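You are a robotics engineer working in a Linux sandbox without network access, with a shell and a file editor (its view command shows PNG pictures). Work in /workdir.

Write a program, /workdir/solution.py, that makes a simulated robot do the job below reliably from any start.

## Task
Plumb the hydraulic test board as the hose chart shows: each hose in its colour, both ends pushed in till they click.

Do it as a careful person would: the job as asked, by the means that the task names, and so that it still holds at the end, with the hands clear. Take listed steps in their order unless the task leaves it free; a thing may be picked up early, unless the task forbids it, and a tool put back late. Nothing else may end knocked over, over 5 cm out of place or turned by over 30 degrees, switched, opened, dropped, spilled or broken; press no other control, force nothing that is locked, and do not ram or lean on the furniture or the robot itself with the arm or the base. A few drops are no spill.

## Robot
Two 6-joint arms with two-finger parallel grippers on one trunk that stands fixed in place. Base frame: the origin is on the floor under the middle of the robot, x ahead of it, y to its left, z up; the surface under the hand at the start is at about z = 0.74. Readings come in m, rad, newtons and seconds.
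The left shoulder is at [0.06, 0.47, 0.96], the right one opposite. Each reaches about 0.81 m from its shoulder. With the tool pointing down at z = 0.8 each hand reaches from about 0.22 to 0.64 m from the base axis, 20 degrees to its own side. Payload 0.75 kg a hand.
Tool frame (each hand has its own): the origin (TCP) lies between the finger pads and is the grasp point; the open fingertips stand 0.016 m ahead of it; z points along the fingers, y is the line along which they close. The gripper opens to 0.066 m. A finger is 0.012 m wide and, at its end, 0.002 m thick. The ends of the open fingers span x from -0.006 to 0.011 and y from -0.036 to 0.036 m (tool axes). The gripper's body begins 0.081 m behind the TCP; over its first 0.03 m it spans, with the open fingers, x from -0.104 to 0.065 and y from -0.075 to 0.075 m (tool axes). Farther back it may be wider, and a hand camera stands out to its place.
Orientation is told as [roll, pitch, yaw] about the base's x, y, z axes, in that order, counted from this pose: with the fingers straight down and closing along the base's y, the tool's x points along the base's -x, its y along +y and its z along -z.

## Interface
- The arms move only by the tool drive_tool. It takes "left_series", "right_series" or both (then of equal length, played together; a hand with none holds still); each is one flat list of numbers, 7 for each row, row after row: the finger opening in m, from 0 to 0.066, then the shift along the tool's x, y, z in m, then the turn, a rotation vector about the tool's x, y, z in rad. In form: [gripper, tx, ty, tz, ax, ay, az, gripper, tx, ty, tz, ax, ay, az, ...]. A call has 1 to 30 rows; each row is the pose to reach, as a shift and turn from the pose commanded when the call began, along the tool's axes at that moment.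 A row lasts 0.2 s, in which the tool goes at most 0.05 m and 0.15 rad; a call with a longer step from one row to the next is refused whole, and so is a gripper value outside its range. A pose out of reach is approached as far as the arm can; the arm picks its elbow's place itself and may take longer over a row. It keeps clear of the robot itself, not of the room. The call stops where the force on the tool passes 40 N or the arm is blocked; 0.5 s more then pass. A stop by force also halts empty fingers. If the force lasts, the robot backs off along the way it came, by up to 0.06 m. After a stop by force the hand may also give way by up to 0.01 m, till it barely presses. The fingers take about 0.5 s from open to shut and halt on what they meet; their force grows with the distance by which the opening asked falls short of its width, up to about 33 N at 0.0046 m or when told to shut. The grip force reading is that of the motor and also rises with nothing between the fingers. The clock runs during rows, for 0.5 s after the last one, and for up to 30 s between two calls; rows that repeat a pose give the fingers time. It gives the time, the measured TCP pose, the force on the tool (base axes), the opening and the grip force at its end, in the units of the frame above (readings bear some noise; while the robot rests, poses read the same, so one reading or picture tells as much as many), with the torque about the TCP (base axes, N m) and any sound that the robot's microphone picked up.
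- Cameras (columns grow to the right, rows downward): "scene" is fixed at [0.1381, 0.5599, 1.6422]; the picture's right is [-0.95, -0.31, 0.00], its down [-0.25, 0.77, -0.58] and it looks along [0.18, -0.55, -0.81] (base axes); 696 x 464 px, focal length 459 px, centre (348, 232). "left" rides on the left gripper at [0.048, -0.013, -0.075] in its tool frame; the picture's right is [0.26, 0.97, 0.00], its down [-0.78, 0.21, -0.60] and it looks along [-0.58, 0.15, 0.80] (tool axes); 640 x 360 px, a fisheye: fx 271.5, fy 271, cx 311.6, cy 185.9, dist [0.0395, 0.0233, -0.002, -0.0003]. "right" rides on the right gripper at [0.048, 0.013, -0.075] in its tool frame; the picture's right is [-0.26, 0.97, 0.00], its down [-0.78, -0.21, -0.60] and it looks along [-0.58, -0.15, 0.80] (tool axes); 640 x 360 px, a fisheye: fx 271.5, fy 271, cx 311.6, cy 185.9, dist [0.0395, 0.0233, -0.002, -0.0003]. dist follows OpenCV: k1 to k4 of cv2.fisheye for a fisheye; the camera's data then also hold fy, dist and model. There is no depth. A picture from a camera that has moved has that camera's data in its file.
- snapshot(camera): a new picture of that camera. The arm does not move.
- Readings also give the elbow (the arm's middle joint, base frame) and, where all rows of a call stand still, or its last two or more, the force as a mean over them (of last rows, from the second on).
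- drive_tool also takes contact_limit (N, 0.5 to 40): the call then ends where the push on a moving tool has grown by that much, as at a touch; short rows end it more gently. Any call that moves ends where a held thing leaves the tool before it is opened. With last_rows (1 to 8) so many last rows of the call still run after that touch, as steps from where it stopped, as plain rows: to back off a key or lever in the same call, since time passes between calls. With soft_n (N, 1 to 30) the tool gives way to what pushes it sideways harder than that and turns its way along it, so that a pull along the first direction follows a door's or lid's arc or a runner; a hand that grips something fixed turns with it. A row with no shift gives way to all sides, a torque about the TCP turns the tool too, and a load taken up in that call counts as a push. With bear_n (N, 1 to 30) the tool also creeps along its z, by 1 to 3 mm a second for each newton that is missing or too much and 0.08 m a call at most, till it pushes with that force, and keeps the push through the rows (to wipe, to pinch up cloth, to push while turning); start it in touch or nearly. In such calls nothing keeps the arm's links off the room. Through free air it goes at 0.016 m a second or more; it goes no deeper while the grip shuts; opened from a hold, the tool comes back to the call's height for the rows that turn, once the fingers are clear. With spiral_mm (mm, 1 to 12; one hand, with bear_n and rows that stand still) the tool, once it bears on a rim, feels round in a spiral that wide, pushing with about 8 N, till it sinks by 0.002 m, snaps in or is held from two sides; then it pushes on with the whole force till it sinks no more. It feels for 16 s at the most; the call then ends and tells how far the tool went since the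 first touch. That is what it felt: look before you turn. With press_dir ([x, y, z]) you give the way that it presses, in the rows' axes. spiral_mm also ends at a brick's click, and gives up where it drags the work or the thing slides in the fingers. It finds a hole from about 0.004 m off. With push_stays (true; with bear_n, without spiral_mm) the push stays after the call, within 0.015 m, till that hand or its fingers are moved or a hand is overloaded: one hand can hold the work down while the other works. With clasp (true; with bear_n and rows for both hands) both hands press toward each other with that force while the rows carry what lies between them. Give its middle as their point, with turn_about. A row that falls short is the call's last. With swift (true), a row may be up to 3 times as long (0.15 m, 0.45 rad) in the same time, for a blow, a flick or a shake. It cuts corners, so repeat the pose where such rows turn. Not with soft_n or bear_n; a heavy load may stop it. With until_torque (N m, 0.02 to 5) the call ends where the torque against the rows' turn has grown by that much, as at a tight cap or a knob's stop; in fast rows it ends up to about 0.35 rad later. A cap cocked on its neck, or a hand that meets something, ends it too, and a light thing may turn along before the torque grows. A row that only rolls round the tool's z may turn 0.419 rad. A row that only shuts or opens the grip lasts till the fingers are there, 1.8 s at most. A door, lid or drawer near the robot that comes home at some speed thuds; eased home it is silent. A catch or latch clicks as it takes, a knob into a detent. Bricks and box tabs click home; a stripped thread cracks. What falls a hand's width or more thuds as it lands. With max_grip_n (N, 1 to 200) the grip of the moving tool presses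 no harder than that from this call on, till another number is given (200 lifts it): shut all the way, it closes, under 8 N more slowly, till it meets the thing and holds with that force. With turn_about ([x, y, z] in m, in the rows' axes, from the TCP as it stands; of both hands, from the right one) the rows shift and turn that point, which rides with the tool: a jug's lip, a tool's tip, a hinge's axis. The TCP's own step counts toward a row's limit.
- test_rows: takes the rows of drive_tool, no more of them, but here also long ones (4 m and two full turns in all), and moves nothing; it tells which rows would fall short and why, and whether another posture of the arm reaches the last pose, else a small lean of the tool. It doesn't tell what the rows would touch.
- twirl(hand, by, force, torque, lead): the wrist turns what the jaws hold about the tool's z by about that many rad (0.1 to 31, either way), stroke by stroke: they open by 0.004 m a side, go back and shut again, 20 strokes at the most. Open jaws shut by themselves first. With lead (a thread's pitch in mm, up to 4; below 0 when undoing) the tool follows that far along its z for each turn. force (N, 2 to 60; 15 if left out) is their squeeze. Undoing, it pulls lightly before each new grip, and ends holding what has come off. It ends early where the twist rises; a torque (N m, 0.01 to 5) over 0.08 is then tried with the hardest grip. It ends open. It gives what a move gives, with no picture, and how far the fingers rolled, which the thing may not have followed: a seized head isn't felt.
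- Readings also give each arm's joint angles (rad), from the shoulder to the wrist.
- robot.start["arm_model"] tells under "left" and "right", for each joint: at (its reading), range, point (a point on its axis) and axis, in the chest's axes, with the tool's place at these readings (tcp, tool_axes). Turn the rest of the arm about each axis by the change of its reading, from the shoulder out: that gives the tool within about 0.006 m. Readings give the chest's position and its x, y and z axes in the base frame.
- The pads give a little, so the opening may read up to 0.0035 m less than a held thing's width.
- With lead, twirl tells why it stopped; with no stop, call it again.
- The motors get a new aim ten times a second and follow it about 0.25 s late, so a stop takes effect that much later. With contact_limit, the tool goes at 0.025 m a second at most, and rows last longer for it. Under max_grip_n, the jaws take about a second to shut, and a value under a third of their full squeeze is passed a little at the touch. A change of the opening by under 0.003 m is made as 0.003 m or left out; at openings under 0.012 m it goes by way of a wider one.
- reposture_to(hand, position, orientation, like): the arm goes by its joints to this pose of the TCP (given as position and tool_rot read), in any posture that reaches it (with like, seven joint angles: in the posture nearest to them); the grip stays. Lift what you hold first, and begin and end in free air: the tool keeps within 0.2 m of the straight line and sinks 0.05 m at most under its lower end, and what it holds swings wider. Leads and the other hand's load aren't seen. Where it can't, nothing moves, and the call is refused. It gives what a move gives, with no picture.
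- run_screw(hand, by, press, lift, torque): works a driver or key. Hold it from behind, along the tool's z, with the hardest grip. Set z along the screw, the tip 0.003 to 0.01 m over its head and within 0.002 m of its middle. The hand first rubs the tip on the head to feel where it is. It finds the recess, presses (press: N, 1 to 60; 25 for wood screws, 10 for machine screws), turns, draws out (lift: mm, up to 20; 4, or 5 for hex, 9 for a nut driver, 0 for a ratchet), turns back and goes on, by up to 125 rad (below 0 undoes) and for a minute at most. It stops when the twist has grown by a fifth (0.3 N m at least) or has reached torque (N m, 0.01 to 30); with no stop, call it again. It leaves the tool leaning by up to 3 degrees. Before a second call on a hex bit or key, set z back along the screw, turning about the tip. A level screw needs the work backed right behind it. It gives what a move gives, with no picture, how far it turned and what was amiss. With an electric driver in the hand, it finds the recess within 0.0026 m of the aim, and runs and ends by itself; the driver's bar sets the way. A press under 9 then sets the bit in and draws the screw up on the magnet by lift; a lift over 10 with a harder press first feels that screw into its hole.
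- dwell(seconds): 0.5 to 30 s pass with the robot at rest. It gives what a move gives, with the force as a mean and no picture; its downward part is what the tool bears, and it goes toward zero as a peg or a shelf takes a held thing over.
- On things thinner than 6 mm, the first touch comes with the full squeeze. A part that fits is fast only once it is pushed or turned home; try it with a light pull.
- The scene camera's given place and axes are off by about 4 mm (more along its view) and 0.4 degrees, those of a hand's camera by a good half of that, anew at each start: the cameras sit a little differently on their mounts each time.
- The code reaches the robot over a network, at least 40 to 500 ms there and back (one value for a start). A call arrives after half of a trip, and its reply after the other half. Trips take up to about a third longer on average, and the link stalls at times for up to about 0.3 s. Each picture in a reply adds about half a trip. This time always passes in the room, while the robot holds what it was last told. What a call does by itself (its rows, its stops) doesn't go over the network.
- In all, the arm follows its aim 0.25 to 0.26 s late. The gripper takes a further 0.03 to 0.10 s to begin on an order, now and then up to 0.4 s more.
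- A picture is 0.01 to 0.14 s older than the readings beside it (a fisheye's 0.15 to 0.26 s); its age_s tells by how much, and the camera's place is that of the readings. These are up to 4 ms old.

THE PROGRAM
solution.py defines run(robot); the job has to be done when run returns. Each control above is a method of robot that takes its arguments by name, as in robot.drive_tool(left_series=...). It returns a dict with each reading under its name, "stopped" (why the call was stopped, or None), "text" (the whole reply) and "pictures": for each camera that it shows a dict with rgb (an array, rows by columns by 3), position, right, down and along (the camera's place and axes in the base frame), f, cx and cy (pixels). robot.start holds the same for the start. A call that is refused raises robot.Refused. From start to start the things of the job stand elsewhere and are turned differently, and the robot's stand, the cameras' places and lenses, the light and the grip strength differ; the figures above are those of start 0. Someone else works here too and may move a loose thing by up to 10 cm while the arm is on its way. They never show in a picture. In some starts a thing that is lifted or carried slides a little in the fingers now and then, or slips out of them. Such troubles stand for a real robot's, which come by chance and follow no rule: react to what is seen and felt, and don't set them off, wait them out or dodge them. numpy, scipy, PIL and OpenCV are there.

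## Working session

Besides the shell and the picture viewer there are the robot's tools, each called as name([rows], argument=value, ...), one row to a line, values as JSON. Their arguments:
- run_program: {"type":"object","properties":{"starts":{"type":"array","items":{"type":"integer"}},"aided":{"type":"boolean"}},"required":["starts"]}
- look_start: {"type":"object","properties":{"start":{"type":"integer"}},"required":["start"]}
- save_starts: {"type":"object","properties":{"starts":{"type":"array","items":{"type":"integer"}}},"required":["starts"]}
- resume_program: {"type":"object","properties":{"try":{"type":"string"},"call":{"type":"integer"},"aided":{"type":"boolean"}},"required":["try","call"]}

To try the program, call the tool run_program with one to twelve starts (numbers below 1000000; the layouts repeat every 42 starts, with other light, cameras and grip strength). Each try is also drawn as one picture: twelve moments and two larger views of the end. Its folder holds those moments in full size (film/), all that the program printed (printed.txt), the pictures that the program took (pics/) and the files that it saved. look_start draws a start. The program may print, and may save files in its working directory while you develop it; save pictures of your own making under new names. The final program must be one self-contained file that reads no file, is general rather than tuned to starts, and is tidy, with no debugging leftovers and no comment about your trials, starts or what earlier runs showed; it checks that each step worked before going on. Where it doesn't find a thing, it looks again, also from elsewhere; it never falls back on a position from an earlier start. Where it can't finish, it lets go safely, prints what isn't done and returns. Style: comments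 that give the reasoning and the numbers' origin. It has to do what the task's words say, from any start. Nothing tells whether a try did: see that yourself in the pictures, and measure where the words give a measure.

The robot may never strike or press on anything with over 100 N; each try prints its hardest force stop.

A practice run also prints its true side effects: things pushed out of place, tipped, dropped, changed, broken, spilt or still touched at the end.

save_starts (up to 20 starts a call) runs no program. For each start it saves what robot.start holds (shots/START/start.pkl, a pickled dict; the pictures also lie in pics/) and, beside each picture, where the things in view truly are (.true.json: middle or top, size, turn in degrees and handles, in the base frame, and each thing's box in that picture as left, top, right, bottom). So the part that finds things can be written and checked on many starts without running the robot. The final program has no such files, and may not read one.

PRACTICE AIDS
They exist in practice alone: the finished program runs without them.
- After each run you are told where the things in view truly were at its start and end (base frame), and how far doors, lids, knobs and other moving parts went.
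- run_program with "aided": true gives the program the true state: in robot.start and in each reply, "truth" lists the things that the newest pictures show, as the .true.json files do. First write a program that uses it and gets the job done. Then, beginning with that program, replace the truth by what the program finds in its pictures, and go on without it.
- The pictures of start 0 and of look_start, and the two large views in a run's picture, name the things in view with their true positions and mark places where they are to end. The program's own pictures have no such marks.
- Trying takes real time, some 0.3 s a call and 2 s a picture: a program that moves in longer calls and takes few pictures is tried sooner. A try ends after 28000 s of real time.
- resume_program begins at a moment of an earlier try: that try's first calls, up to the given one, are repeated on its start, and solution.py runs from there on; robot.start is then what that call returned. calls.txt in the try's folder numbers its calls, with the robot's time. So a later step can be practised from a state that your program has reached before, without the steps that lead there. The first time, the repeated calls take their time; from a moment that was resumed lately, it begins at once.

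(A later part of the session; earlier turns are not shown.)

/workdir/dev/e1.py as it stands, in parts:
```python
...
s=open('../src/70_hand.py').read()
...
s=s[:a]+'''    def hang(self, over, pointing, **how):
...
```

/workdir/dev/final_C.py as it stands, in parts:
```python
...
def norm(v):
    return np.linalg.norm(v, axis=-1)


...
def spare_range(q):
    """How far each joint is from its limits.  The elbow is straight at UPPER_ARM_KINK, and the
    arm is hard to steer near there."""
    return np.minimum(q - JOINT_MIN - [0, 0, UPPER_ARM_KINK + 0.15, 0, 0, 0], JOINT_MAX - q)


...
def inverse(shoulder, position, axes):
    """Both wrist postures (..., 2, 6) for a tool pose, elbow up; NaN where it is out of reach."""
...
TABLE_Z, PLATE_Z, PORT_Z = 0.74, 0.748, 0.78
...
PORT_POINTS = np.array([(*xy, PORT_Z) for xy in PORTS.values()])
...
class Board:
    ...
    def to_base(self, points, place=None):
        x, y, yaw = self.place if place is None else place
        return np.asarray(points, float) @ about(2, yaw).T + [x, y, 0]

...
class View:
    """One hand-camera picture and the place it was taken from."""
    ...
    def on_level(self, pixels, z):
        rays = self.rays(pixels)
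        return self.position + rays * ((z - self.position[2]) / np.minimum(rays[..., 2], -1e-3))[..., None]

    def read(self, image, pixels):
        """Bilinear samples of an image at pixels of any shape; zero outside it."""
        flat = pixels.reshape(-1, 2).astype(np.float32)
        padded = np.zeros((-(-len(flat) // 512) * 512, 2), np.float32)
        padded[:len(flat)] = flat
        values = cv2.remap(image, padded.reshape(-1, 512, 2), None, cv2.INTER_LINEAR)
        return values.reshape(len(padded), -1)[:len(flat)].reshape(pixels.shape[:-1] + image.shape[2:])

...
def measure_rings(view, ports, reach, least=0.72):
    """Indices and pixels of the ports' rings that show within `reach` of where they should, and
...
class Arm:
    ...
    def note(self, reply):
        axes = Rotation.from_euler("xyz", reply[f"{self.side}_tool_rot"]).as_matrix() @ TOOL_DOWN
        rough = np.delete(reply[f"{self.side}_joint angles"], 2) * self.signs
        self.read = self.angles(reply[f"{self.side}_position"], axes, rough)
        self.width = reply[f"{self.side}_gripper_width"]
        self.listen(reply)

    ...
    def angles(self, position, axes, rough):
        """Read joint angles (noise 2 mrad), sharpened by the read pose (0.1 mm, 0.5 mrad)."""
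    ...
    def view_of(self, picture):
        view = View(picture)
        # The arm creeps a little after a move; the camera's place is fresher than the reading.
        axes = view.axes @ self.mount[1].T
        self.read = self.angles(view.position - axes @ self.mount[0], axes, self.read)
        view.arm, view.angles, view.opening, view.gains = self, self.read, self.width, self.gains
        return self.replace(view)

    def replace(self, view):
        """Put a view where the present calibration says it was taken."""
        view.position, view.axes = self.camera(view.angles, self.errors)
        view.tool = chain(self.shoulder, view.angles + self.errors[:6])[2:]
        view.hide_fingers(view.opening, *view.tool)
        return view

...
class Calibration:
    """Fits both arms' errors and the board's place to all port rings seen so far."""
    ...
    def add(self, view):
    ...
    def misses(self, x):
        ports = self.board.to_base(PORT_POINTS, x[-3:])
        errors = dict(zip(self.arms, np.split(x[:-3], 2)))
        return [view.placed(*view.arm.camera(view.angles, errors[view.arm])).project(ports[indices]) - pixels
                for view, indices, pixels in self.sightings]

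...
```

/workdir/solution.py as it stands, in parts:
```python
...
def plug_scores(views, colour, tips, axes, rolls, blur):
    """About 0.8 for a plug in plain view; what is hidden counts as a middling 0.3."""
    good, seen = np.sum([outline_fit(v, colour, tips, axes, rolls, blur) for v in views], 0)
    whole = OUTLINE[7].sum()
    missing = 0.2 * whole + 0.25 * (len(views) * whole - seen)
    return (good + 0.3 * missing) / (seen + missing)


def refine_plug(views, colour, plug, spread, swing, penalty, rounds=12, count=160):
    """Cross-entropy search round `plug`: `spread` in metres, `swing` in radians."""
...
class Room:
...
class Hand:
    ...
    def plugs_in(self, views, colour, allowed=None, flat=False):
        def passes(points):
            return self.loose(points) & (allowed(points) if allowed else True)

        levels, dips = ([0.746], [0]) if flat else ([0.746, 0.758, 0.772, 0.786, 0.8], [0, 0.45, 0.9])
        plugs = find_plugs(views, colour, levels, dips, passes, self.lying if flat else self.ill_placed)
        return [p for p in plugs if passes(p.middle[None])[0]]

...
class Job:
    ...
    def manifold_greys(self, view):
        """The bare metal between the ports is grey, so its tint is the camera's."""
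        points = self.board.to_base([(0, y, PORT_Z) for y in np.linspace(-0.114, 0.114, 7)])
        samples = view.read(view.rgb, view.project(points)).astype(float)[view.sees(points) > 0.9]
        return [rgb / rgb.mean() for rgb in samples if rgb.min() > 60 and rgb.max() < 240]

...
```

```bash
cd /workdir; sed -n 856,900p solution.py; grep -n "calibration\.\|Calibration(" solution.py; grep -n "^def inverse" -A42 solution.py; grep -n "^def measure_rings" -A40 solution.py; grep -n "gains" solution.py
```

```text
        return True

    def misses(self, x):
        ports = self.board.to_base(PORT_POINTS, x[-3:])
        errors = dict(zip(self.arms, np.split(x[:-3], 2)))
        return [view.placed(*view.arm.camera(view.angles, errors[view.arm])).project(ports[indices]) - pixels
                for view, indices, pixels in self.sightings]

    def fit(self):
        def residuals(x):
            return np.r_[np.concatenate(self.misses(x)).ravel() / 0.6, x[:-3] / np.tile(ERROR_SPREAD, 2) / 2,
                         (x[-3:] - Board().place) / 0.2]

        x = robust_fit(residuals, np.r_[self.arms[0].errors, self.arms[1].errors, self.board.place],
                       rounds=5 if len(self.sightings) < 8 else 2, scale=2.5)
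        (self.arms[0].errors, self.arms[1].errors), self.board.place = np.split(x[:-3], 2), x[-3:]


# Places over the board (x, y toward the arm's own side, z; azimuth inward, lean and roll in
# degrees) that show many rings and between them turn every wrist joint far both ways.
CALIBRATION_POSES = [(0.0, 0.13, 0.9, 100, -30, -20), (0.03, 0.07, 0.86, 110, 30, -80),
                     (0.02, 0.02, 0.86, 90, 20, 70), (-0.01, 0.01, 0.9, 90, 50, -30),
                     (0.01, -0.02, 0.88, 0, 40, -10), (0.04, 0.17, 0.86, 10, -20, 0)]


# ------------------------------------------------------------------ keeping clear
# Everything fixed is a block that stands on the floor: x from, x to, y from, y to, top, in the
# board frame.  The hand is a cloud of points on its skin.

def around(x, y, half, top):
    return x - half, x + half, y - half, y + half, top


BOARD_BLOCKS = [
    (-1, 1, -1, 1, TABLE_Z), (-0.045, 0.255, -0.175, 0.175, PLATE_Z),
    (-0.026, 0.016, -0.155, 0.155, PORT_Z),                                         # manifold
    *[(0.016, 0.036, y - 0.013, y + 0.013, 0.774) for y in (0.038, -0.038, -0.114)],   # valves
    (0.09, 0.13, 0.106, 0.154, PORT_Z), (0.045, 0.09, 0.117, 0.143, 0.778),         # pump, motor
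    (0.156, 0.239, 0.083, 0.163, PORT_Z), around(0.222, 0.142, 0.01, 0.79),         # tank, cap
    *[(0.072, 0.168, y - 0.013, y + 0.013, PORT_Z) for y in (0.035, -0.045, -0.125)],  # cylinders
    *[(0.168, 0.225, y - 0.006, y + 0.006, 0.771) for y in (0.035, -0.045, -0.125)]]   # their rods
# The chart leans back, so it is a flight of steps; then the wall and the neighbours' things.
ROOM_BLOCKS = [
    *[(x, 1, -0.215, 0.215, top) for x, top in ((0.278, 0.8), (0.3, 0.87), (0.324, 0.94), (0.348, 1.05))],
    (0.435, 1, -1, 1, 3), (0.295, 1, -1, -0.405, 1.05), (-0.05, 1, -1, -0.55, 0.95), (-0.05, 1, 0.56, 1, 0.9)]
1691:        calibration = Calibration(arms, self.board)
1693:            calibration.add(arm.view_of(self.robot.start["pictures"][arm.side]))
1705:                        if calibration.add(view):
1707:                if calibration.count(arm) >= 5:
118:def inverse(shoulder, position, axes):
119-    """Both wrist postures (..., 2, 6) for a tool pose, elbow up; NaN where it is out of reach."""
120-    w = position - HAND * axes[..., 2] - shoulder
121-    out, far = np.hypot(w[..., 0], w[..., 1]), norm(w)
122-    with np.errstate(invalid="ignore"):
123-        upper = np.arctan2(out, w[..., 2]) - np.arccos(
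124-            (UPPER_ARM ** 2 + far ** 2 - FOREARM ** 2) / (2 * UPPER_ARM * far))
125-    fore = np.arctan2(out - UPPER_ARM * np.sin(upper), w[..., 2] - UPPER_ARM * np.cos(upper))
126-    yaw, lift = azimuth(w), upper - UPPER_ARM_KINK
127-    m = np.swapaxes(about(2, yaw) @ about(1, fore - np.pi / 2), -1, -2) @ axes @ TOOL_IN_WRIST.T
128-    pitch = np.arccos(np.clip(m[..., 0, 0], -1, 1))
129-    return np.stack([np.stack([yaw, lift, fore - lift, np.arctan2(s * m[..., 1, 0], -s * m[..., 2, 0]),
130-                               s * pitch, np.arctan2(s * m[..., 0, 1], s * m[..., 0, 2])], -1)
131-                     for s in (1, -1)], -2)
132-
133-
134-def nearest_posture(shoulder, position, axes, like):
135-    """The posture for one pose that continues from `like` (angles may run past +-pi)."""
136-    both = like + (inverse(shoulder, position, axes) - like + np.pi) % (2 * np.pi) - np.pi
137-    return both[np.argmin(np.nan_to_num(np.abs(both - like).sum(-1), nan=99))]
138-
139-
140-def jacobian(shoulder, q):
141-    """TCP velocity (rows 0-2) and spin (rows 3-5) for unit speed of each joint."""
142-    elbow, wrist, tcp, axes = chain(shoulder, q)
143-    yaw = about(2, q[0])
144-    rolled = yaw @ about(1, q[1] + q[2] - np.pi / 2) @ about(0, q[3])
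145-    hinges = np.array([UP, yaw[:, 1], yaw[:, 1], rolled[:, 0], rolled[:, 1], axes[:, 2]])
146-    return np.r_[np.cross(hinges, tcp - np.array([shoulder, shoulder, elbow, wrist, wrist, wrist])).T, hinges.T]
147-
148-
149-# ------------------------------------------------------------------ the job
150-# Board frame: origin under the middle of the manifold's row of ports, x away from the robot,
151-# y along the row, z as in the base frame.  The sizes are the board's own, measured from
152-# calibrated hand-camera pictures; where the board stands is found anew in each run.
153-
154-TABLE_Z, PLATE_Z, PORT_Z = 0.74, 0.748, 0.78
155-TABLE_SIDE = 0.385                          # at this y the next tables adjoin, equally high
156-PORTS = {name: (0.0, 0.038 * (3.5 - i)) for i, name in enumerate("PT123456")}
157-PORTS.update({"pump": (0.110, 0.130), "tank": (0.180, 0.105),
158-              "boom base": (0.085, 0.035), "boom rod": (0.155, 0.035),
159-              "stick base": (0.085, -0.045), "stick rod": (0.155, -0.045),
160-              "bucket base": (0.085, -0.125), "bucket rod": (0.155, -0.125)})
346:def measure_rings(view, ports, reach, least=0.72):
347-    """Indices and pixels of the ports' rings that show within `reach` of where they should, and
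348-    correlate with the pattern by `least`."""
349-    step = 0.0004
350-    pattern, n = ring_pattern(step, 0.001)
351-    half = n + round(reach / step)
352-    indices, pixels = [], []
353-    for k, port in enumerate(ports):
354-        offset = view.position - port
355-        # Skip rings that are under about 3 px deep in the picture.
356-        if offset[2] <= 0 or dot(offset, offset) / offset[2] > 0.75:
357-            continue
358-        patch, free = level_patch(view, port, half, step)
359-        fit = cv2.matchTemplate(patch, pattern, cv2.TM_CCOEFF_NORMED)
360-        i, j = np.unravel_index(fit.argmax(), fit.shape)
361-        if fit[i, j] < least or min(i, j) == 0 or max(i, j) == len(fit) - 1:
362-            continue
363-        if free[i:i + 2 * n + 1, j:j + 2 * n + 1][pattern > 0.3].min() < 0.5:
364-            continue
365-        fine = [(a - c) / (2 * (a + c - 2 * b)) for a, b, c in (fit[i, j - 1:j + 2], fit[i - 1:i + 2, j])]
366-        indices.append(k)
367-        pixels.append(view.project(port + step * np.array([j + fine[0] + n - half, i + fine[1] + n - half, 0])))
368-    return np.array(indices, int), np.reshape(pixels, (-1, 2))
369-
370-
371-def resect(view, points, pixels):
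372-    """The view moved so that the points fall on the pixels."""
373-    def moved(x):
374-        return view.placed(view.position + x[:3], turn(x[3:]) @ view.axes)
375-
376-    def residuals(x):
377-        return np.r_[(moved(x).project(points) - pixels).ravel(), x[:3] / 0.1, x[3:] / 0.3]
378-
379-    return moved(robust_fit(residuals, np.zeros(6), rounds=6, scale=3))
380-
381-
382-def recognise_ports(view, ports):
383-    """Tell which ring is which port while the camera's turn is still up to 10 degrees off.
384-    Any two rings taken for two ports fix a similarity; the one that explains most rings wins."""
385-    rings = find_rings(view, ports.mean(0))
386-    seen, model = rings[:, 0] + 1j * rings[:, 1], ports[:, 0] + 1j * ports[:, 1]
213:        self.gains = np.ones(3)
268:            rgb = np.minimum(self.rgb * np.float32(self.gains / self.gains.min() / 255), 1)
617:        self.gains = np.ones(3)             # the camera's white balance
694:        view.arm, view.angles, view.opening, view.gains = self, self.read, self.width, self.gains
1712:                arm.gains = 1 / np.median(greys, 0)
1761:        """The loose end of the hose in port `anchor`, as against the ends of a twin of the same colour.
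```

```bash
cd /workdir; sed -n 1684,1720p solution.py; cat > dev/diag220.py <<'EOF'
import sys, glob, json, pickle, numpy as np
from PIL import Image
sys.path.insert(0,'/workdir')
import importlib.util
g={}; exec(open('/workdir/dev/final_C.py').read(),g); globals().update(g)
st=sys.argv[1]
class R:
    class Refused(Exception): pass
    start=pickle.load(open(f'/workdir/shots/{st}/start.pkl','rb'))
arms=[Arm(R,'left'),Arm(R,'right')]; arm=arms[1]
board=Board(); cal=Calibration(arms,board)
cal.add(arm.view_of(R.start['pictures']['right']))
P=f'/workdir/runs/053_start{st}/pics/'
ns=sorted(int(f.split('/')[-1].split('_')[0]) for f in glob.glob(P+'*_right.png'))
def load(n):
    p=json.load(open(P+'%03d_right.json'%n)); p['rgb']=np.array(Image.open(P+'%03d_right.png'%n).convert('RGB')); return p
def cands(n):
    p=load(n); v=View(p); axes=v.axes@arm.mount[1].T; pos=v.position-axes@arm.mount[0]
    out=[]
    for q in inverse(arm.nominal,pos,axes):
        if np.isfinite(q).all() and (spare_range(q)>-0.03).all():
            arm.read=q; out.append(arm.view_of(p))
    return out
if __name__=='__main__':
    print(ns[:20])
    for n in ns[1:9]:
        c=cands(n); print(n,[np.round(v.angles,2) for v in c])
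EOF
python3 dev/diag220.py 220; grep -n "RANGE" solution.py | head
```

```text
        self.room = Room(self.board)
        self.hands = [Hand(Arm(robot, side), self.room) for side in ("left", "right")]

    # -------------------------------------------------------------- getting ready

    def calibrate(self):
        arms = [hand.arm for hand in self.hands]
        calibration = Calibration(arms, self.board)
        for arm in arms:
            calibration.add(arm.view_of(self.robot.start["pictures"][arm.side]))
        for arm in arms[::-1]:
            if not arm.swing(arm.aims([arm.home])[0]):
                arm.move(arm.home)
        for hand in self.hands:
            arm, greys = hand.arm, []
            for higher in (0, 0.03, 0.06):
                for x, y, z, inward, lean, roll in CALIBRATION_POSES:
                    axes = leaning(-arm.outward * inward * DEG, lean * DEG) @ about(2, arm.outward * roll * DEG)
                    _, posture = self.room.best(arm, hand.spot(x, y, z + higher)[None], axes[None])
                    if posture is not None and arm.move(posture, rest=SETTLE):
                        view = arm.look()
                        if calibration.add(view):
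                            greys += self.manifold_greys(view)
                if calibration.count(arm) >= 5:
                    break
            else:
                return False
            if greys:
                arm.gains = 1 / np.median(greys, 0)
            hand.go_home()
        return True

    def manifold_greys(self, view):
        """The bare metal between the ports is grey, so its tint is the camera's."""
        points = self.board.to_base([(0, y, PORT_Z) for y in np.linspace(-0.114, 0.114, 7)])
        samples = view.read(view.rgb, view.project(points)).astype(float)[view.sees(points) > 0.9]
        return [rgb / rgb.mean() for rgb in samples if rgb.min() > 60 and rgb.max() < 240]
[0, 27, 29, 32, 34, 40, 45, 55, 57, 61, 63, 66, 69, 71, 73, 146, 148, 152, 155, 158]
27 [array([ 1.2 ,  0.85,  0.9 , -0.47,  1.87, -0.24])]
29 [array([0.94, 0.65, 1.41, 0.4 , 0.93, 0.09]), array([ 0.94,  0.65,  1.41, -2.74, -0.93, -3.06])]
32 [array([ 1.09,  0.75,  1.16,  0.04,  0.99, -1.82])]
34 [array([ 1.07,  0.52,  1.65,  0.98,  0.48, -0.92]), array([ 1.07,  0.52,  1.65, -2.17, -0.48,  2.22])]
40 [array([ 1.4 ,  1.01,  0.71, -0.88,  1.28,  1.69]), array([ 1.4 ,  1.01,  0.71,  2.26, -1.28, -1.45])]
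45 [array([0.88, 0.74, 1.17, 0.03, 1.57, 0.65])]
55 [array([0.54, 0.07, 1.92, 0.07, 1.37, 0.45]), array([ 0.54,  0.07,  1.92, -3.07, -1.37, -2.7 ])]
57 [array([0.7 , 0.19, 1.76, 0.1 , 1.38, 0.6 ]), array([ 0.7 ,  0.19,  1.76, -3.04, -1.38, -2.54])]
```

```bash
cd /workdir; cat > dev/diag220b.py <<'EOF'
exec(open('/workdir/dev/diag220.py').read().split("if __name__")[0])
import itertools, copy
first=[cands(n) for n in ns[1:7]]
best=None
for combo in itertools.product(*[range(len(c)) for c in first]):
    arm.errors=np.zeros(15); b=Board(); c=Calibration(arms,b)
    arm.note(R.start)
    c.add(arm.view_of(R.start['pictures']['right']))
    for k,cs in zip(combo,first): c.add(arm.replace(cs[k]))
    m=np.concatenate(c.misses(np.r_[arms[0].errors,arm.errors,b.place])); rms=np.sqrt((m**2).mean())
    print(combo,len(c.sightings),len(m),round(rms,2))
    if len(c.sightings)>=6 and (best is None or rms<best[0]): best=rms,arm.errors.copy(),b
_,arm.errors,board=best
print(np.round(arm.errors,4),board.place)
pickle.dump((arm.errors,board.place),open('/workdir/v/cal%s.pkl'%st,'wb'))
ports=board.to_base(PORT_POINTS)
for n in ns[7:]:
    row=[]
    for v in cands(n):
        i,px=measure_rings(v,ports,0.014,least=0.75)
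        if len(i):
            d=(v.on_level(px,PORT_Z)-ports[i])[:,:2]*1000
            row.append('q4=%5.2f n=%d d=%s dist=%.2f'%(v.angles[4],len(i),np.round(np.median(d,0),1),norm(v.position-ports[i]).mean()))
    if row and (n>600 or n%5==0): print(n,' | '.join(row))
EOF
timeout 400 python3 dev/diag220b.py 220
```

```text
(0, 0, 0, 0, 0, 0) 6 58 0.31
(0, 0, 0, 0, 1, 0) 7 67 0.51
(0, 0, 0, 1, 0, 0) 5 50 0.32
(0, 0, 0, 1, 1, 0) 6 59 0.47
(0, 1, 0, 0, 0, 0) 5 50 0.86
(0, 1, 0, 0, 1, 0) 5 50 0.86
(0, 1, 0, 1, 0, 0) 5 50 0.86
(0, 1, 0, 1, 1, 0) 5 50 0.86
[-6.30e-03 -1.31e-02  3.60e-03  1.77e-01 -4.24e-02 -2.75e-02  2.60e-03
  2.10e-03 -4.10e-03 -4.20e-03  1.30e-03 -3.00e-04  1.00e-04 -1.00e-04
  1.10e-03] [0.28179793 0.08571415 0.05110524]
55 q4= 1.37 n=3 d=[ 0.1 -0.5] dist=0.36
155 q4= 1.21 n=8 d=[-0.1  0.3] dist=0.19 | q4=-1.21 n=2 d=[-12.4  10.9] dist=0.17
160 q4= 0.91 n=3 d=[ 0.8 -0. ] dist=0.21
260 q4= 1.48 n=4 d=[ 0.6 -0.6] dist=0.16 | q4=-1.48 n=1 d=[-8.3 13.6] dist=0.16
265 q4= 1.00 n=3 d=[0.3 0. ] dist=0.16
330 q4= 1.21 n=8 d=[-0.3 -0.1] dist=0.19 | q4=-1.21 n=2 d=[-12.6  10.7] dist=0.17
355 q4= 1.37 n=3 d=[ 0.1 -0.7] dist=0.36
600 q4= 1.21 n=1 d=[ 0.7 -0.7] dist=0.11
615 q4=-0.42 n=2 d=[-1.  -0.9] dist=0.13
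625 q4= 1.37 n=3 d=[ 0.1 -0.3] dist=0.23
627 q4= 1.45 n=1 d=[ 0.9 -0.5] dist=0.12
629 q4= 0.73 n=2 d=[ 1.5 -0.3] dist=0.19
643 q4=-0.39 n=2 d=[-0.5 -0.4] dist=0.13
653 q4= 1.37 n=3 d=[-0.  -0.4] dist=0.36
655 q4= 1.37 n=3 d=[-0.1  0. ] dist=0.32
674 q4=-0.45 n=1 d=[-1.1 -0. ] dist=0.12
684 q4= 1.51 n=3 d=[-0.5 -0.4] dist=0.24
686 q4= 1.60 n=2 d=[ 0.5 -1.8] dist=0.16 | q4=-1.60 n=1 d=[-13.4 -12.8] dist=0.18
689 q4= 0.84 n=2 d=[ 1.9 -0. ] dist=0.17
691 q4= 1.51 n=1 d=[ 0.5 -0.9] dist=0.13
701 q4=-0.57 n=1 d=[-0.7  0.1] dist=0.12
712 q4= 1.37 n=2 d=[ 0.1 -0.3] dist=0.35
714 q4= 1.36 n=2 d=[-0.2 -0.4] dist=0.30
716 q4= 1.05 n=3 d=[ 0.6 -0.2] dist=0.22
732 q4=-0.50 n=2 d=[-0.7 -0.2] dist=0.13
741 q4=-0.50 n=2 d=[-1.  -0.7] dist=0.13
786 q4= 1.13 n=3 d=[ 0.2 -0. ] dist=0.19
803 q4=-0.53 n=1 d=[-0.7  0.7] dist=0.12
820 q4= 1.38 n=1 d=[ 0.3 -0. ] dist=0.23
824 q4= 0.86 n=1 d=[1.1 0.5] dist=0.18
835 q4=-0.52 n=1 d=[2.  1.4] dist=0.11
845 q4= 1.37 n=1 d=[ 0.  -0.3] dist=0.33
847 q4= 1.37 n=1 d=[-0.2 -0.3] dist=0.29
866 q4=-0.63 n=1 d=[-0.8  0.6] dist=0.12
874 q4=-0.62 n=1 d=[-0.9  0. ] dist=0.12
884 q4= 1.11 n=1 d=[ 0.2 -0.6] dist=0.19
886 q4= 1.38 n=1 d=[ 0.7 -0.5] dist=0.12
903 q4=-0.63 n=1 d=[-0.7  0.1] dist=0.12
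936 q4= 1.39 n=1 d=[ 0.8 -0.2] dist=0.30
963 q4= 1.38 n=1 d=[ 0.8 -0.4] dist=0.30
965 q4= 1.40 n=1 d=[ 0.7 -0.5] dist=0.29
967 q4= 1.28 n=1 d=[ 0.7 -0.4] dist=0.22
971 q4= 1.23 n=1 d=[ 0.7 -0.6] dist=0.20
979 q4= 1.38 n=1 d=[ 0.7 -0.5] dist=0.30
981 q4= 1.40 n=1 d=[0.6 0.1] dist=0.29
983 q4= 1.28 n=1 d=[ 0.8 -0.1] dist=0.22
987 q4= 1.23 n=1 d=[ 0.8 -0.5] dist=0.20
1014 q4= 1.37 n=1 d=[ 0.1 -0.7] dist=0.34
1017 q4= 1.37 n=1 d=[ 0.  -0.3] dist=0.29
1019 q4= 0.72 n=1 d=[ 0.3 -0.3] dist=0.18
1021 q4= 0.97 n=1 d=[ 0.2 -1.4] dist=0.16
1030 q4= 1.37 n=1 d=[ 0.2 -0.6] dist=0.33
1032 q4= 1.37 n=1 d=[-0.1 -0.2] dist=0.29
1034 q4= 0.72 n=1 d=[ 0.1 -0.8] dist=0.19
1036 q4= 0.97 n=1 d=[-0.1 -1.1] dist=0.15
1045 q4= 1.37 n=1 d=[ 0.1 -0.4] dist=0.33
1047 q4= 1.37 n=1 d=[-0.1 -0.4] dist=0.29
1053 q4= 0.47 n=1 d=[0.3 0.7] dist=0.17
1061 q4= 1.36 n=1 d=[-0.1 -0.6] dist=0.34
1063 q4= 1.37 n=1 d=[-0.  -0.4] dist=0.30
1070 q4= 0.47 n=1 d=[0.4 0.3] dist=0.17
1078 q4= 1.37 n=1 d=[ 0.  -0.8] dist=0.34
1080 q4= 1.37 n=1 d=[-0.4 -0.2] dist=0.29
1086 q4= 0.85 n=1 d=[ 0.7 -0. ] dist=0.18
1090 q4= 1.22 n=2 d=[ 0.6 -0.7] dist=0.21
1092 q4= 1.11 n=1 d=[0.2 3.3] dist=0.30
1096 q4= 0.71 n=2 d=[ 1.6 -0.4] dist=0.26
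1098 q4= 1.37 n=1 d=[ 0.2 -0.2] dist=0.33
1100 q4= 1.37 n=1 d=[-0.1 -0.5] dist=0.29
1106 q4= 0.84 n=1 d=[ 0.9 -0.1] dist=0.18
1110 q4= 1.22 n=2 d=[ 0.7 -0.7] dist=0.21
1112 q4= 1.12 n=1 d=[-0.2  3.3] dist=0.30
1116 q4= 0.71 n=2 d=[ 1.5 -0.4] dist=0.26
1118 q4= 0.52 n=2 d=[ 1.2 -0.2] dist=0.29
1123 q4= 1.37 n=1 d=[0.1 0. ] dist=0.34
1125 q4= 1.37 n=1 d=[-0.  -0.2] dist=0.29
1127 q4= 0.72 n=1 d=[ 0.3 -0.7] dist=0.19
1129 q4= 0.98 n=1 d=[ 0.3 -1.3] dist=0.16
1138 q4= 1.37 n=1 d=[ 0.2 -0.3] dist=0.33
1140 q4= 1.37 n=1 d=[-0.2 -0.1] dist=0.29
1142 q4= 0.71 n=1 d=[ 0.1 -0.5] dist=0.18
1144 q4= 0.98 n=1 d=[ 0.  -1.2] dist=0.15
1153 q4= 1.37 n=1 d=[-0.  -0.6] dist=0.33
1155 q4= 1.37 n=1 d=[ 0.2 -0.4] dist=0.29
1161 q4= 0.49 n=1 d=[0.7 0.3] dist=0.17
1169 q4= 1.36 n=1 d=[-0.1 -0.8] dist=0.34
1171 q4= 1.38 n=1 d=[-0.3 -0.2] dist=0.29
1178 q4= 0.47 n=1 d=[0.4 0.4] dist=0.17
1186 q4= 1.37 n=1 d=[ 0.2 -0.7] dist=0.34
1188 q4= 1.37 n=1 d=[-0.  -0.1] dist=0.29
1194 q4= 0.84 n=1 d=[ 0.8 -0. ] dist=0.18
1198 q4= 1.22 n=2 d=[ 0.9 -0.7] dist=0.21
1200 q4= 1.11 n=1 d=[-0.1  3. ] dist=0.30
1204 q4= 0.72 n=2 d=[ 1.7 -0.3] dist=0.26
1206 q4= 1.37 n=1 d=[-0.  -0.1] dist=0.33
1208 q4= 1.37 n=1 d=[-0.1 -0.3] dist=0.29
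1214 q4= 0.84 n=1 d=[0.5 0. ] dist=0.18
1218 q4= 1.22 n=2 d=[ 0.6 -0.6] dist=0.21
1220 q4= 1.11 n=1 d=[-0.1  3.3] dist=0.30
1224 q4= 0.71 n=2 d=[ 1.7 -0.5] dist=0.26
1232 q4= 1.27 n=2 d=[-0.3  0. ] dist=0.29
1234 q4= 1.30 n=1 d=[-0.6  1.9] dist=0.29
1237 q4= 1.37 n=1 d=[ 0.1 -0.4] dist=0.33
1239 q4= 1.37 n=1 d=[-0.2 -0.2] dist=0.29
1242 q4= 0.71 n=1 d=[ 0.1 -0.9] dist=0.18
1244 q4= 0.97 n=1 d=[ 0.3 -1.1] dist=0.16
1253 q4= 1.36 n=1 d=[-0.1 -0.2] dist=0.33
1255 q4= 1.38 n=1 d=[-0.3 -0.2] dist=0.29
1257 q4= 0.72 n=1 d=[ 0.  -0.9] dist=0.19
1259 q4= 0.98 n=1 d=[-0.1 -0.9] dist=0.16
1268 q4= 1.37 n=1 d=[ 0.2 -0.3] dist=0.33
1270 q4= 1.37 n=1 d=[-0.3 -0.1] dist=0.29
1276 q4= 0.48 n=1 d=[0.4 0.5] dist=0.17
1284 q4= 1.37 n=1 d=[-0.1 -0.9] dist=0.34
1286 q4= 1.37 n=1 d=[-0.1 -0.2] dist=0.29
1292 q4= 0.49 n=1 d=[0.6 0.1] dist=0.17
1300 q4= 1.37 n=1 d=[ 0.4 -0.5] dist=0.34
1302 q4= 1.37 n=1 d=[-0.3 -0.3] dist=0.29
1309 q4= 0.84 n=1 d=[ 0.8 -0.1] dist=0.18
1313 q4= 1.23 n=2 d=[ 0.9 -0.6] dist=0.21
1315 q4= 1.12 n=1 d=[-0.1  3.5] dist=0.30
1319 q4= 0.72 n=2 d=[ 1.3 -0.5] dist=0.26
1321 q4= 1.36 n=1 d=[-0.  -0.9] dist=0.33
1323 q4= 1.37 n=1 d=[-0.1 -0.3] dist=0.29
1329 q4= 0.84 n=1 d=[ 0.8 -0.1] dist=0.18
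1333 q4= 1.22 n=2 d=[ 0.6 -0.5] dist=0.21
1335 q4= 1.11 n=1 d=[-0.1  3.4] dist=0.30
1339 q4= 0.72 n=2 d=[ 1.4 -0.6] dist=0.26
1341 q4= 1.38 n=1 d=[-0.1 -0.3] dist=0.33
1343 q4= 1.37 n=1 d=[-0.1 -0.3] dist=0.29
1345 q4= 0.72 n=1 d=[ 0.4 -0.5] dist=0.18
1347 q4= 0.97 n=1 d=[-0.  -1.3] dist=0.16
1356 q4= 1.37 n=1 d=[ 0.1 -0.2] dist=0.33
1358 q4= 1.37 n=1 d=[-0.  -0.1] dist=0.29
1360 q4= 0.72 n=1 d=[ 0.1 -0.3] dist=0.19
1362 q4= 0.97 n=1 d=[ 0.2 -1. ] dist=0.16
1372 q4= 1.37 n=1 d=[ 0.1 -0.7] dist=0.33
1374 q4= 1.37 n=1 d=[-0.2 -0.4] dist=0.29
1380 q4= 0.47 n=1 d=[0.3 0.8] dist=0.17
1388 q4= 1.37 n=1 d=[ 0.2 -0.8] dist=0.34
1390 q4= 1.38 n=1 d=[-0.1 -0.3] dist=0.29
1396 q4= 0.46 n=1 d=[ 0.5 -0. ] dist=0.17
1404 q4= 1.37 n=1 d=[-0.2 -0.8] dist=0.34
1406 q4= 1.37 n=1 d=[-0.1  0.1] dist=0.30
1412 q4= 0.84 n=1 d=[ 0.7 -0.1] dist=0.18
1416 q4= 1.22 n=2 d=[ 0.9 -0.6] dist=0.21
1418 q4= 1.13 n=1 d=[-0.1  3.3] dist=0.30
1422 q4= 0.72 n=2 d=[ 1.5 -0.6] dist=0.27
1424 q4= 1.37 n=1 d=[ 0.1 -0.4] dist=0.33
1426 q4= 1.37 n=1 d=[-0. -0.] dist=0.29
1432 q4= 0.84 n=1 d=[ 0.7 -0.1] dist=0.18
1436 q4= 1.22 n=2 d=[ 0.7 -0.6] dist=0.21
1438 q4= 1.12 n=1 d=[0.1 3.2] dist=0.30
1442 q4= 0.71 n=2 d=[ 1.2 -0.6] dist=0.26
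1451 q4= 1.26 n=2 d=[-0.2 -0.1] dist=0.29
1453 q4= 1.29 n=1 d=[-0.5  2. ] dist=0.29
```

```bash
cd /workdir; cat > dev/diag220c.py <<'EOF'
exec(open('/workdir/dev/diag220.py').read().split("if __name__")[0])
import itertools
arm.errors,place=pickle.load(open('/workdir/v/cal%s.pkl'%st,'rb')); board=Board(); board.place=place
room=Room(board); hand=Hand(arm,room)
greys=[]
job=Job.__new__(Job) if 'Job' in globals() else None
job.board=board
for n in ns[1:7]: greys+=job.manifold_greys(cands(n)[0])
arm.gains=1/np.median(greys,0); print('gains',arm.gains)
for a,b,c in [(938,940,946),(952,954,959),(1019,1021,1025),(1034,1036,1040),(1051,1053,1057),(1068,1070,1074)]:
    arm.width=0.066; A,B=cands(a),cands(b); arm.width=0.024; C=cands(c)
    best=None
    for va,vb in itertools.product(A,B):
        ps=hand.plugs_in([va,vb],'white')
        if ps:
            p=refine_plug([va,vb],'white',ps[0],0.004,0.15,hand.ill_placed,rounds=16)
            if best is None or p.score>best[0].score: best=p,va,vb
    p,va,vb=best
    print(a,b,'pair',np.round(p.middle,4),np.round(p.axis,2),round(p.score,2),np.round(va.angles,2),np.round(vb.angles,2))
    for vc in C:
        q=refine_plug([va,vb,vc],'white',p,0.0012,0.04,hand.ill_placed)
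        now=plug_scores([vc],'white',q.tip[None],q.axis[None],q.roll,0.001)[0]
        s=refine_plug([vc],'white',p,np.array([0.005,0.005,0.0003]),0.1,hand.ill_placed,rounds=16)
        print('   ',c,np.round(vc.angles,2),'joint %.2f now %.2f ratio %.2f'%(q.score,now,now/q.score),'alone %.2f'%s.score,np.round((s.middle-p.middle)*1000,1))
EOF
grep -n "^class " solution.py; timeout 500 python3 dev/diag220c.py 220
```

```text
179:class Board:
201:class View:
411:class Plug:
609:class Arm:
832:class Calibration:
943:class Room:
1138:class Hand:
1681:class Job:
gains [0.97081701 0.98516159 1.04761905]
938 940 pair [ 0.2925 -0.2315  0.7454] [ 0.7  -0.71 -0.03] 0.75 [ 1.08  0.5   1.89 -0.53  1.2  -1.87] [ 1.02  0.31  2.14 -0.53  0.79 -0.23]
    946 [ 1.    0.55  1.88 -0.5   1.03 -1.17] joint 0.56 now 0.09 ratio 0.17 alone 0.74 [ 7.4 16.7  0.6]
    946 [ 1.    0.55  1.88  2.64 -1.03  1.97] joint 0.72 now 0.68 ratio 0.95 alone 0.71 [-1.  -1.   0.6]
952 954 pair [ 0.2925 -0.2315  0.746 ] [ 0.7  -0.71 -0.02] 0.75 [ 1.08  0.49  1.9  -0.53  1.2  -1.87] [ 1.02  0.31  2.14 -0.52  0.79 -0.24]
    959 [ 0.99  0.54  1.88 -0.49  1.02 -1.19] joint 0.56 now 0.10 ratio 0.18 alone 0.38 [-8.5 26.5 -0.1]
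    959 [ 0.99  0.54  1.88  2.65 -1.02  1.95] joint 0.70 now 0.64 ratio 0.91 alone 0.74 [-0.6 -1.   0.8]
1019 1021 pair [ 0.2601 -0.1541  0.7461] [-0.26  0.97  0.  ] 0.79 [ 1.01  0.36  2.02 -0.13  0.72 -0.04] [ 1.    0.43  1.91 -0.11  0.97 -2.21]
    1025 [0.66 0.43 2.29 1.22 0.58 0.73] joint 0.58 now 0.09 ratio 0.15 alone 0.80 [ 17.  -11.2  -0.4]
    1025 [ 0.66  0.43  2.29 -1.92 -0.58 -2.41] joint 0.80 now 0.80 ratio 1.01 alone 0.79 [ 0.7 -1.5  2.3]
1034 1036 pair [ 0.2599 -0.1542  0.746 ] [-0.26  0.97 -0.  ] 0.81 [ 1.01  0.36  2.03 -0.13  0.72 -0.05] [ 1.    0.43  1.91 -0.11  0.97 -2.21]
    1040 [0.67 0.43 2.29 1.19 0.57 0.76] joint 0.59 now 0.09 ratio 0.15 alone 0.30 [-15.4 -37.7   0.2]
    1040 [ 0.67  0.43  2.29 -1.95 -0.57 -2.38] joint 0.82 now 0.81 ratio 0.99 alone 0.80 [ 0.9 -1.3  2.6]
1051 1053 pair [ 0.5079 -0.1023  0.7473] [ 0.93  0.36 -0.04] 0.79 [ 0.78  0.74  1.38 -0.53  0.82  2.5 ] [0.56 0.66 1.68 0.55 0.47 2.09]
    1057 [ 0.78  0.73  1.62 -1.02  0.27 -1.95] joint 0.72 now 0.27 ratio 0.37 alone 0.30 [-7.5 -3.   0.3]
    1057 [ 0.78  0.73  1.62  2.13 -0.27  1.19] joint 0.71 now 0.60 ratio 0.85 alone 0.73 [ 0.2 -1.3  1.1]
1068 1070 pair [ 0.508  -0.1024  0.7472] [ 0.93  0.35 -0.04] 0.77 [ 0.79  0.73  1.38 -0.54  0.82  2.51] [0.56 0.66 1.68 0.56 0.47 2.09]
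    1074 [ 0.78  0.73  1.6  -0.9   0.29 -2.07] joint 0.73 now 0.30 ratio 0.41 alone 0.31 [-0.1  0.8 -0.2]
    1074 [ 0.78  0.73  1.6   2.24 -0.29  1.07] joint 0.70 now 0.60 ratio 0.86 alone 0.70 [-0.5 -1.6  1. ]
```

```bash
cd /workdir; sed -i 's/if len(c.sightings)>=6 and/if len(c.sightings)>=7 and/; s/^for n in ns\[7:\]:/for n in []:/' dev/diag220b.py; python3 dev/diag220b.py 220 | tail -4; timeout 500 python3 dev/diag220c.py 220
```

```text
(0, 1, 0, 1, 1, 0) 5 50 0.86
[-6.300e-03 -1.920e-02  8.700e-03  1.729e-01 -4.780e-02 -2.750e-02
  2.000e-03  2.100e-03 -3.500e-03 -6.200e-03  4.600e-03 -3.000e-04
  0.000e+00 -1.000e-04  1.000e-04] [0.28299167 0.08587328 0.05173329]
gains [0.97221657 0.9846052  1.04545455]
938 940 pair [ 0.2927 -0.2312  0.7453] [ 0.71 -0.71  0.  ] 0.7 [ 1.08  0.5   1.89 -0.53  1.2  -1.87] [ 1.02  0.31  2.14 -0.53  0.79 -0.23]
    946 [ 1.    0.55  1.88 -0.5   1.03 -1.17] joint 0.52 now 0.10 ratio 0.19 alone 0.30 [-43.3  34.5   0.3]
    946 [ 1.    0.55  1.88  2.64 -1.03  1.97] joint 0.56 now 0.29 ratio 0.52 alone 0.71 [-1.7 -3.6  1.2]
952 954 pair [ 0.2931 -0.2315  0.7458] [ 0.71 -0.7  -0.02] 0.7 [ 1.08  0.49  1.9  -0.53  1.2  -1.87] [ 1.02  0.31  2.14 -0.52  0.79 -0.24]
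    959 [ 0.99  0.54  1.88 -0.49  1.02 -1.19] joint 0.51 now 0.10 ratio 0.19 alone 0.36 [-14.3  31.   -0.3]
    959 [ 0.99  0.54  1.88  2.65 -1.02  1.95] joint 0.57 now 0.34 ratio 0.60 alone 0.73 [-1.7 -3.4  1. ]
1019 1021 pair [ 0.2609 -0.1545  0.746 ] [-0.26  0.97  0.02] 0.74 [ 1.01  0.36  2.02 -0.13  0.72 -0.04] [ 1.    0.43  1.91 -0.11  0.97 -2.21]
    1025 [0.66 0.43 2.29 1.22 0.58 0.73] joint 0.53 now 0.08 ratio 0.16 alone 0.80 [ 16.4 -12.1  -0.5]
    1025 [ 0.66  0.43  2.29 -1.92 -0.58 -2.41] joint 0.61 now 0.34 ratio 0.56 alone 0.79 [-2.2 -1.2  1.9]
1034 1036 pair [ 0.2606 -0.1543  0.7459] [-0.26  0.96  0.  ] 0.78 [ 1.01  0.36  2.03 -0.13  0.72 -0.05] [ 1.    0.43  1.91 -0.11  0.97 -2.21]
    1040 [0.67 0.43 2.29 1.19 0.57 0.76] joint 0.57 now 0.09 ratio 0.15 alone 0.81 [ 17.  -11.5  -0.5]
    1040 [ 0.67  0.43  2.29 -1.95 -0.57 -2.38] joint 0.64 now 0.35 ratio 0.54 alone 0.81 [-1.8 -1.4  3. ]
1051 1053 pair [ 0.5093 -0.1027  0.7467] [ 0.93  0.36 -0.03] 0.76 [ 0.78  0.74  1.38 -0.53  0.82  2.5 ] [0.56 0.66 1.68 0.55 0.47 2.09]
    1057 [ 0.78  0.73  1.62 -1.02  0.27 -1.95] joint 0.68 now 0.25 ratio 0.37 alone 0.30 [-7.2 -0.1  0. ]
    1057 [ 0.78  0.73  1.62  2.13 -0.27  1.19] joint 0.59 now 0.31 ratio 0.52 alone 0.73 [-0.8 -2.6  0.5]
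1068 1070 pair [ 0.5093 -0.1027  0.7465] [ 0.93  0.36 -0.05] 0.73 [ 0.79  0.73  1.38 -0.54  0.82  2.51] [0.56 0.66 1.68 0.56 0.47 2.09]
    1074 [ 0.78  0.73  1.6  -0.9   0.29 -2.07] joint 0.68 now 0.28 ratio 0.41 alone 0.30 [-0.7 -1.6 -0.1]
    1074 [ 0.78  0.73  1.6   2.24 -0.29  1.07] joint 0.57 now 0.24 ratio 0.41 alone 0.69 [-1.8 -2.9  0.3]
```

```bash
cd /workdir; for b in 050 051 052 053; do for d in runs/${b}_*; do [ -d $d ] && echo "$d $(stat -c %y $d/solution.py 2>/dev/null | cut -c12-19) $(stat -c %y $d/calls.txt | cut -c12-19) $(stat -c %y $d/film.png | cut -c12-19) $(tail -1 $d/calls.txt)"; done; done; stat -c '%y %n' dev/final_?.py solution.py; ls -d runs/05*
```

```text
runs/050_start135 23:41:15 00:00:00 00:00:00 754 1517.3 s drive_tool
runs/050_start138 23:39:08 00:00:00 00:00:00 1402 3490.8 s drive_tool
runs/050_start72 23:41:21 00:00:00 00:00:00 676 1344.0 s drive_tool
runs/050_start73 23:41:21 00:00:00 00:00:00 728 1426.5 s drive_tool
runs/050_start74 23:40:07 00:00:00 00:00:00 742 1438.1 s drive_tool
runs/050_start75 23:40:08 00:00:00 00:00:00 708 1538.1 s drive_tool
runs/050_start76 23:39:09 00:00:00 00:00:00 715 1538.8 s drive_tool
runs/050_start77 23:39:09 00:00:00 00:00:00 702 1440.8 s drive_tool
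runs/050_start78 23:41:16 00:00:00 00:00:00 710 1588.6 s drive_tool
runs/050_start79 23:40:05 00:00:00 00:00:00 743 1642.5 s drive_tool
runs/050_start80 23:39:09 00:00:00 00:00:00 686 1377.4 s drive_tool
runs/050_start81 23:40:05 00:00:00 00:00:00 744 1485.7 s drive_tool
runs/051_start20 01:40:25 00:00:00 00:00:00 825 1698.1 s drive_tool
runs/051_start21 01:41:28 00:00:00 00:00:00 789 1728.7 s drive_tool
runs/051_start22 01:40:26 00:00:00 00:00:00 752 1562.5 s drive_tool
runs/051_start23 01:41:28 00:00:00 00:00:00 970 1904.5 s drive_tool
runs/051_start24 01:40:56 00:00:00 00:00:00 681 1462.7 s drive_tool
runs/051_start25 01:40:24 00:00:00 00:00:00 790 1647.1 s drive_tool
runs/051_start26 01:40:55 00:00:00 00:00:00 730 1438.0 s drive_tool
runs/051_start27 01:41:28 00:00:00 00:00:00 791 1671.9 s drive_tool
runs/051_start28 01:40:55 00:00:00 00:00:00 792 1844.2 s drive_tool
runs/051_start29 01:40:52 00:00:00 00:00:00 730 1427.9 s drive_tool
runs/051_start40 01:41:21 00:00:00 00:00:00 807 1667.6 s drive_tool
runs/051_start41 01:40:26 00:00:00 00:00:00 700 1419.3 s drive_tool
runs/053_start211 03:06:27 00:00:00 00:00:00 758 1544.2 s drive_tool
runs/053_start213 03:07:11 00:00:00 00:00:00 736 1524.7 s drive_tool
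runs/053_start215 03:05:49 00:00:00 00:00:00 981 2175.2 s drive_tool
runs/053_start217 03:05:50 00:00:00 00:00:00 799 1622.7 s drive_tool
runs/053_start220 03:06:29 00:00:00 00:00:00 1380 2877.8 s drive_tool
runs/053_start222 03:07:15 00:00:00 00:00:00 851 1902.9 s drive_tool
runs/053_start224 03:07:16 00:00:00 00:00:00 821 1605.9 s drive_tool
runs/053_start225 03:06:29 00:00:00 00:00:00 724 1589.6 s drive_tool
runs/053_start226 03:07:15 00:00:00 00:00:00 686 1423.3 s drive_tool
runs/053_start227 03:05:50 00:00:00 00:00:00 718 1610.9 s drive_tool
runs/053_start233 03:06:29 00:00:00 00:00:00 740 1411.2 s drive_tool
runs/053_start237 03:05:49 00:00:00 00:00:00 769 1699.0 s drive_tool
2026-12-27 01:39:31.885425579 +0000 dev/final_B.py
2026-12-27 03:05:09.156083224 +0000 dev/final_C.py
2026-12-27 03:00:06.900297360 +0000 solution.py
runs/050_start135
runs/050_start138
runs/050_start72
runs/050_start73
runs/050_start74
runs/050_start75
runs/050_start76
runs/050_start77
runs/050_start78
runs/050_start79
runs/050_start80
runs/050_start81
runs/051_start20
runs/051_start21
runs/051_start22
runs/051_start23
runs/051_start24
runs/051_start25
runs/051_start26
runs/051_start27
runs/051_start28
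runs/051_start29
runs/051_start40
runs/051_start41
runs/053_start211
runs/053_start213
runs/053_start215
runs/053_start217
runs/053_start220
runs/053_start222
runs/053_start224
runs/053_start225
runs/053_start226
runs/053_start227
runs/053_start233
runs/053_start237
```

```bash
cd /workdir; cmp solution.py runs/053_start237/solution.py && echo "same as tried"; python3 -c "import ast;ast.parse(open('solution.py').read());print('parses')"; grep -nE "open\(|pickle|truth|imwrite|\.save\(|TODO|debug" solution.py; grep -niE "#.*(trial|earlier run|start [0-9])" solution.py; grep -nE "^(import|from) " solution.py; grep -n "print(" solution.py | cut -c1-150; for d in runs/053_*; do echo "$d: $(grep -c 'has clicked into' $d/printed.txt) clicks; $(grep -c slipped $d/printed.txt) slips; $(tail -1 $d/printed.txt)"; done
```

```text
same as tried
parses
12:import collections
13:import copy
14:import itertools
16:import cv2
17:import numpy as np
18:from scipy.spatial.transform import Rotation
19:from scipy.special import erf
1355:            print(f"A {self.colour} plug has slipped out of the {self.arm.side} hand.")
1595:                print(f"A {self.colour} plug has clicked into port {name}.")
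1921:            print("The board's ports could not be found.")
1941:            print(f"Not done: the {colour} hose from {one} to {other}.")
1943:            print("All hoses are in, and each end has clicked.")
1952:            print("Stopped early:", error)
runs/053_start211: 16 clicks; 0 slips; All hoses are in, and each end has clicked.
runs/053_start213: 16 clicks; 0 slips; All hoses are in, and each end has clicked.
runs/053_start215: 16 clicks; 0 slips; All hoses are in, and each end has clicked.
runs/053_start217: 16 clicks; 0 slips; All hoses are in, and each end has clicked.
runs/053_start220: 15 clicks; 0 slips; Not done: the white hose from 6 to bucket rod.
runs/053_start222: 16 clicks; 1 slips; All hoses are in, and each end has clicked.
runs/053_start224: 16 clicks; 0 slips; All hoses are in, and each end has clicked.
runs/053_start225: 16 clicks; 0 slips; All hoses are in, and each end has clicked.
runs/053_start226: 16 clicks; 0 slips; All hoses are in, and each end has clicked.
runs/053_start227: 16 clicks; 0 slips; All hoses are in, and each end has clicked.
runs/053_start233: 16 clicks; 0 slips; All hoses are in, and each end has clicked.
runs/053_start237: 16 clicks; 0 slips; All hoses are in, and each end has clicked.
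```

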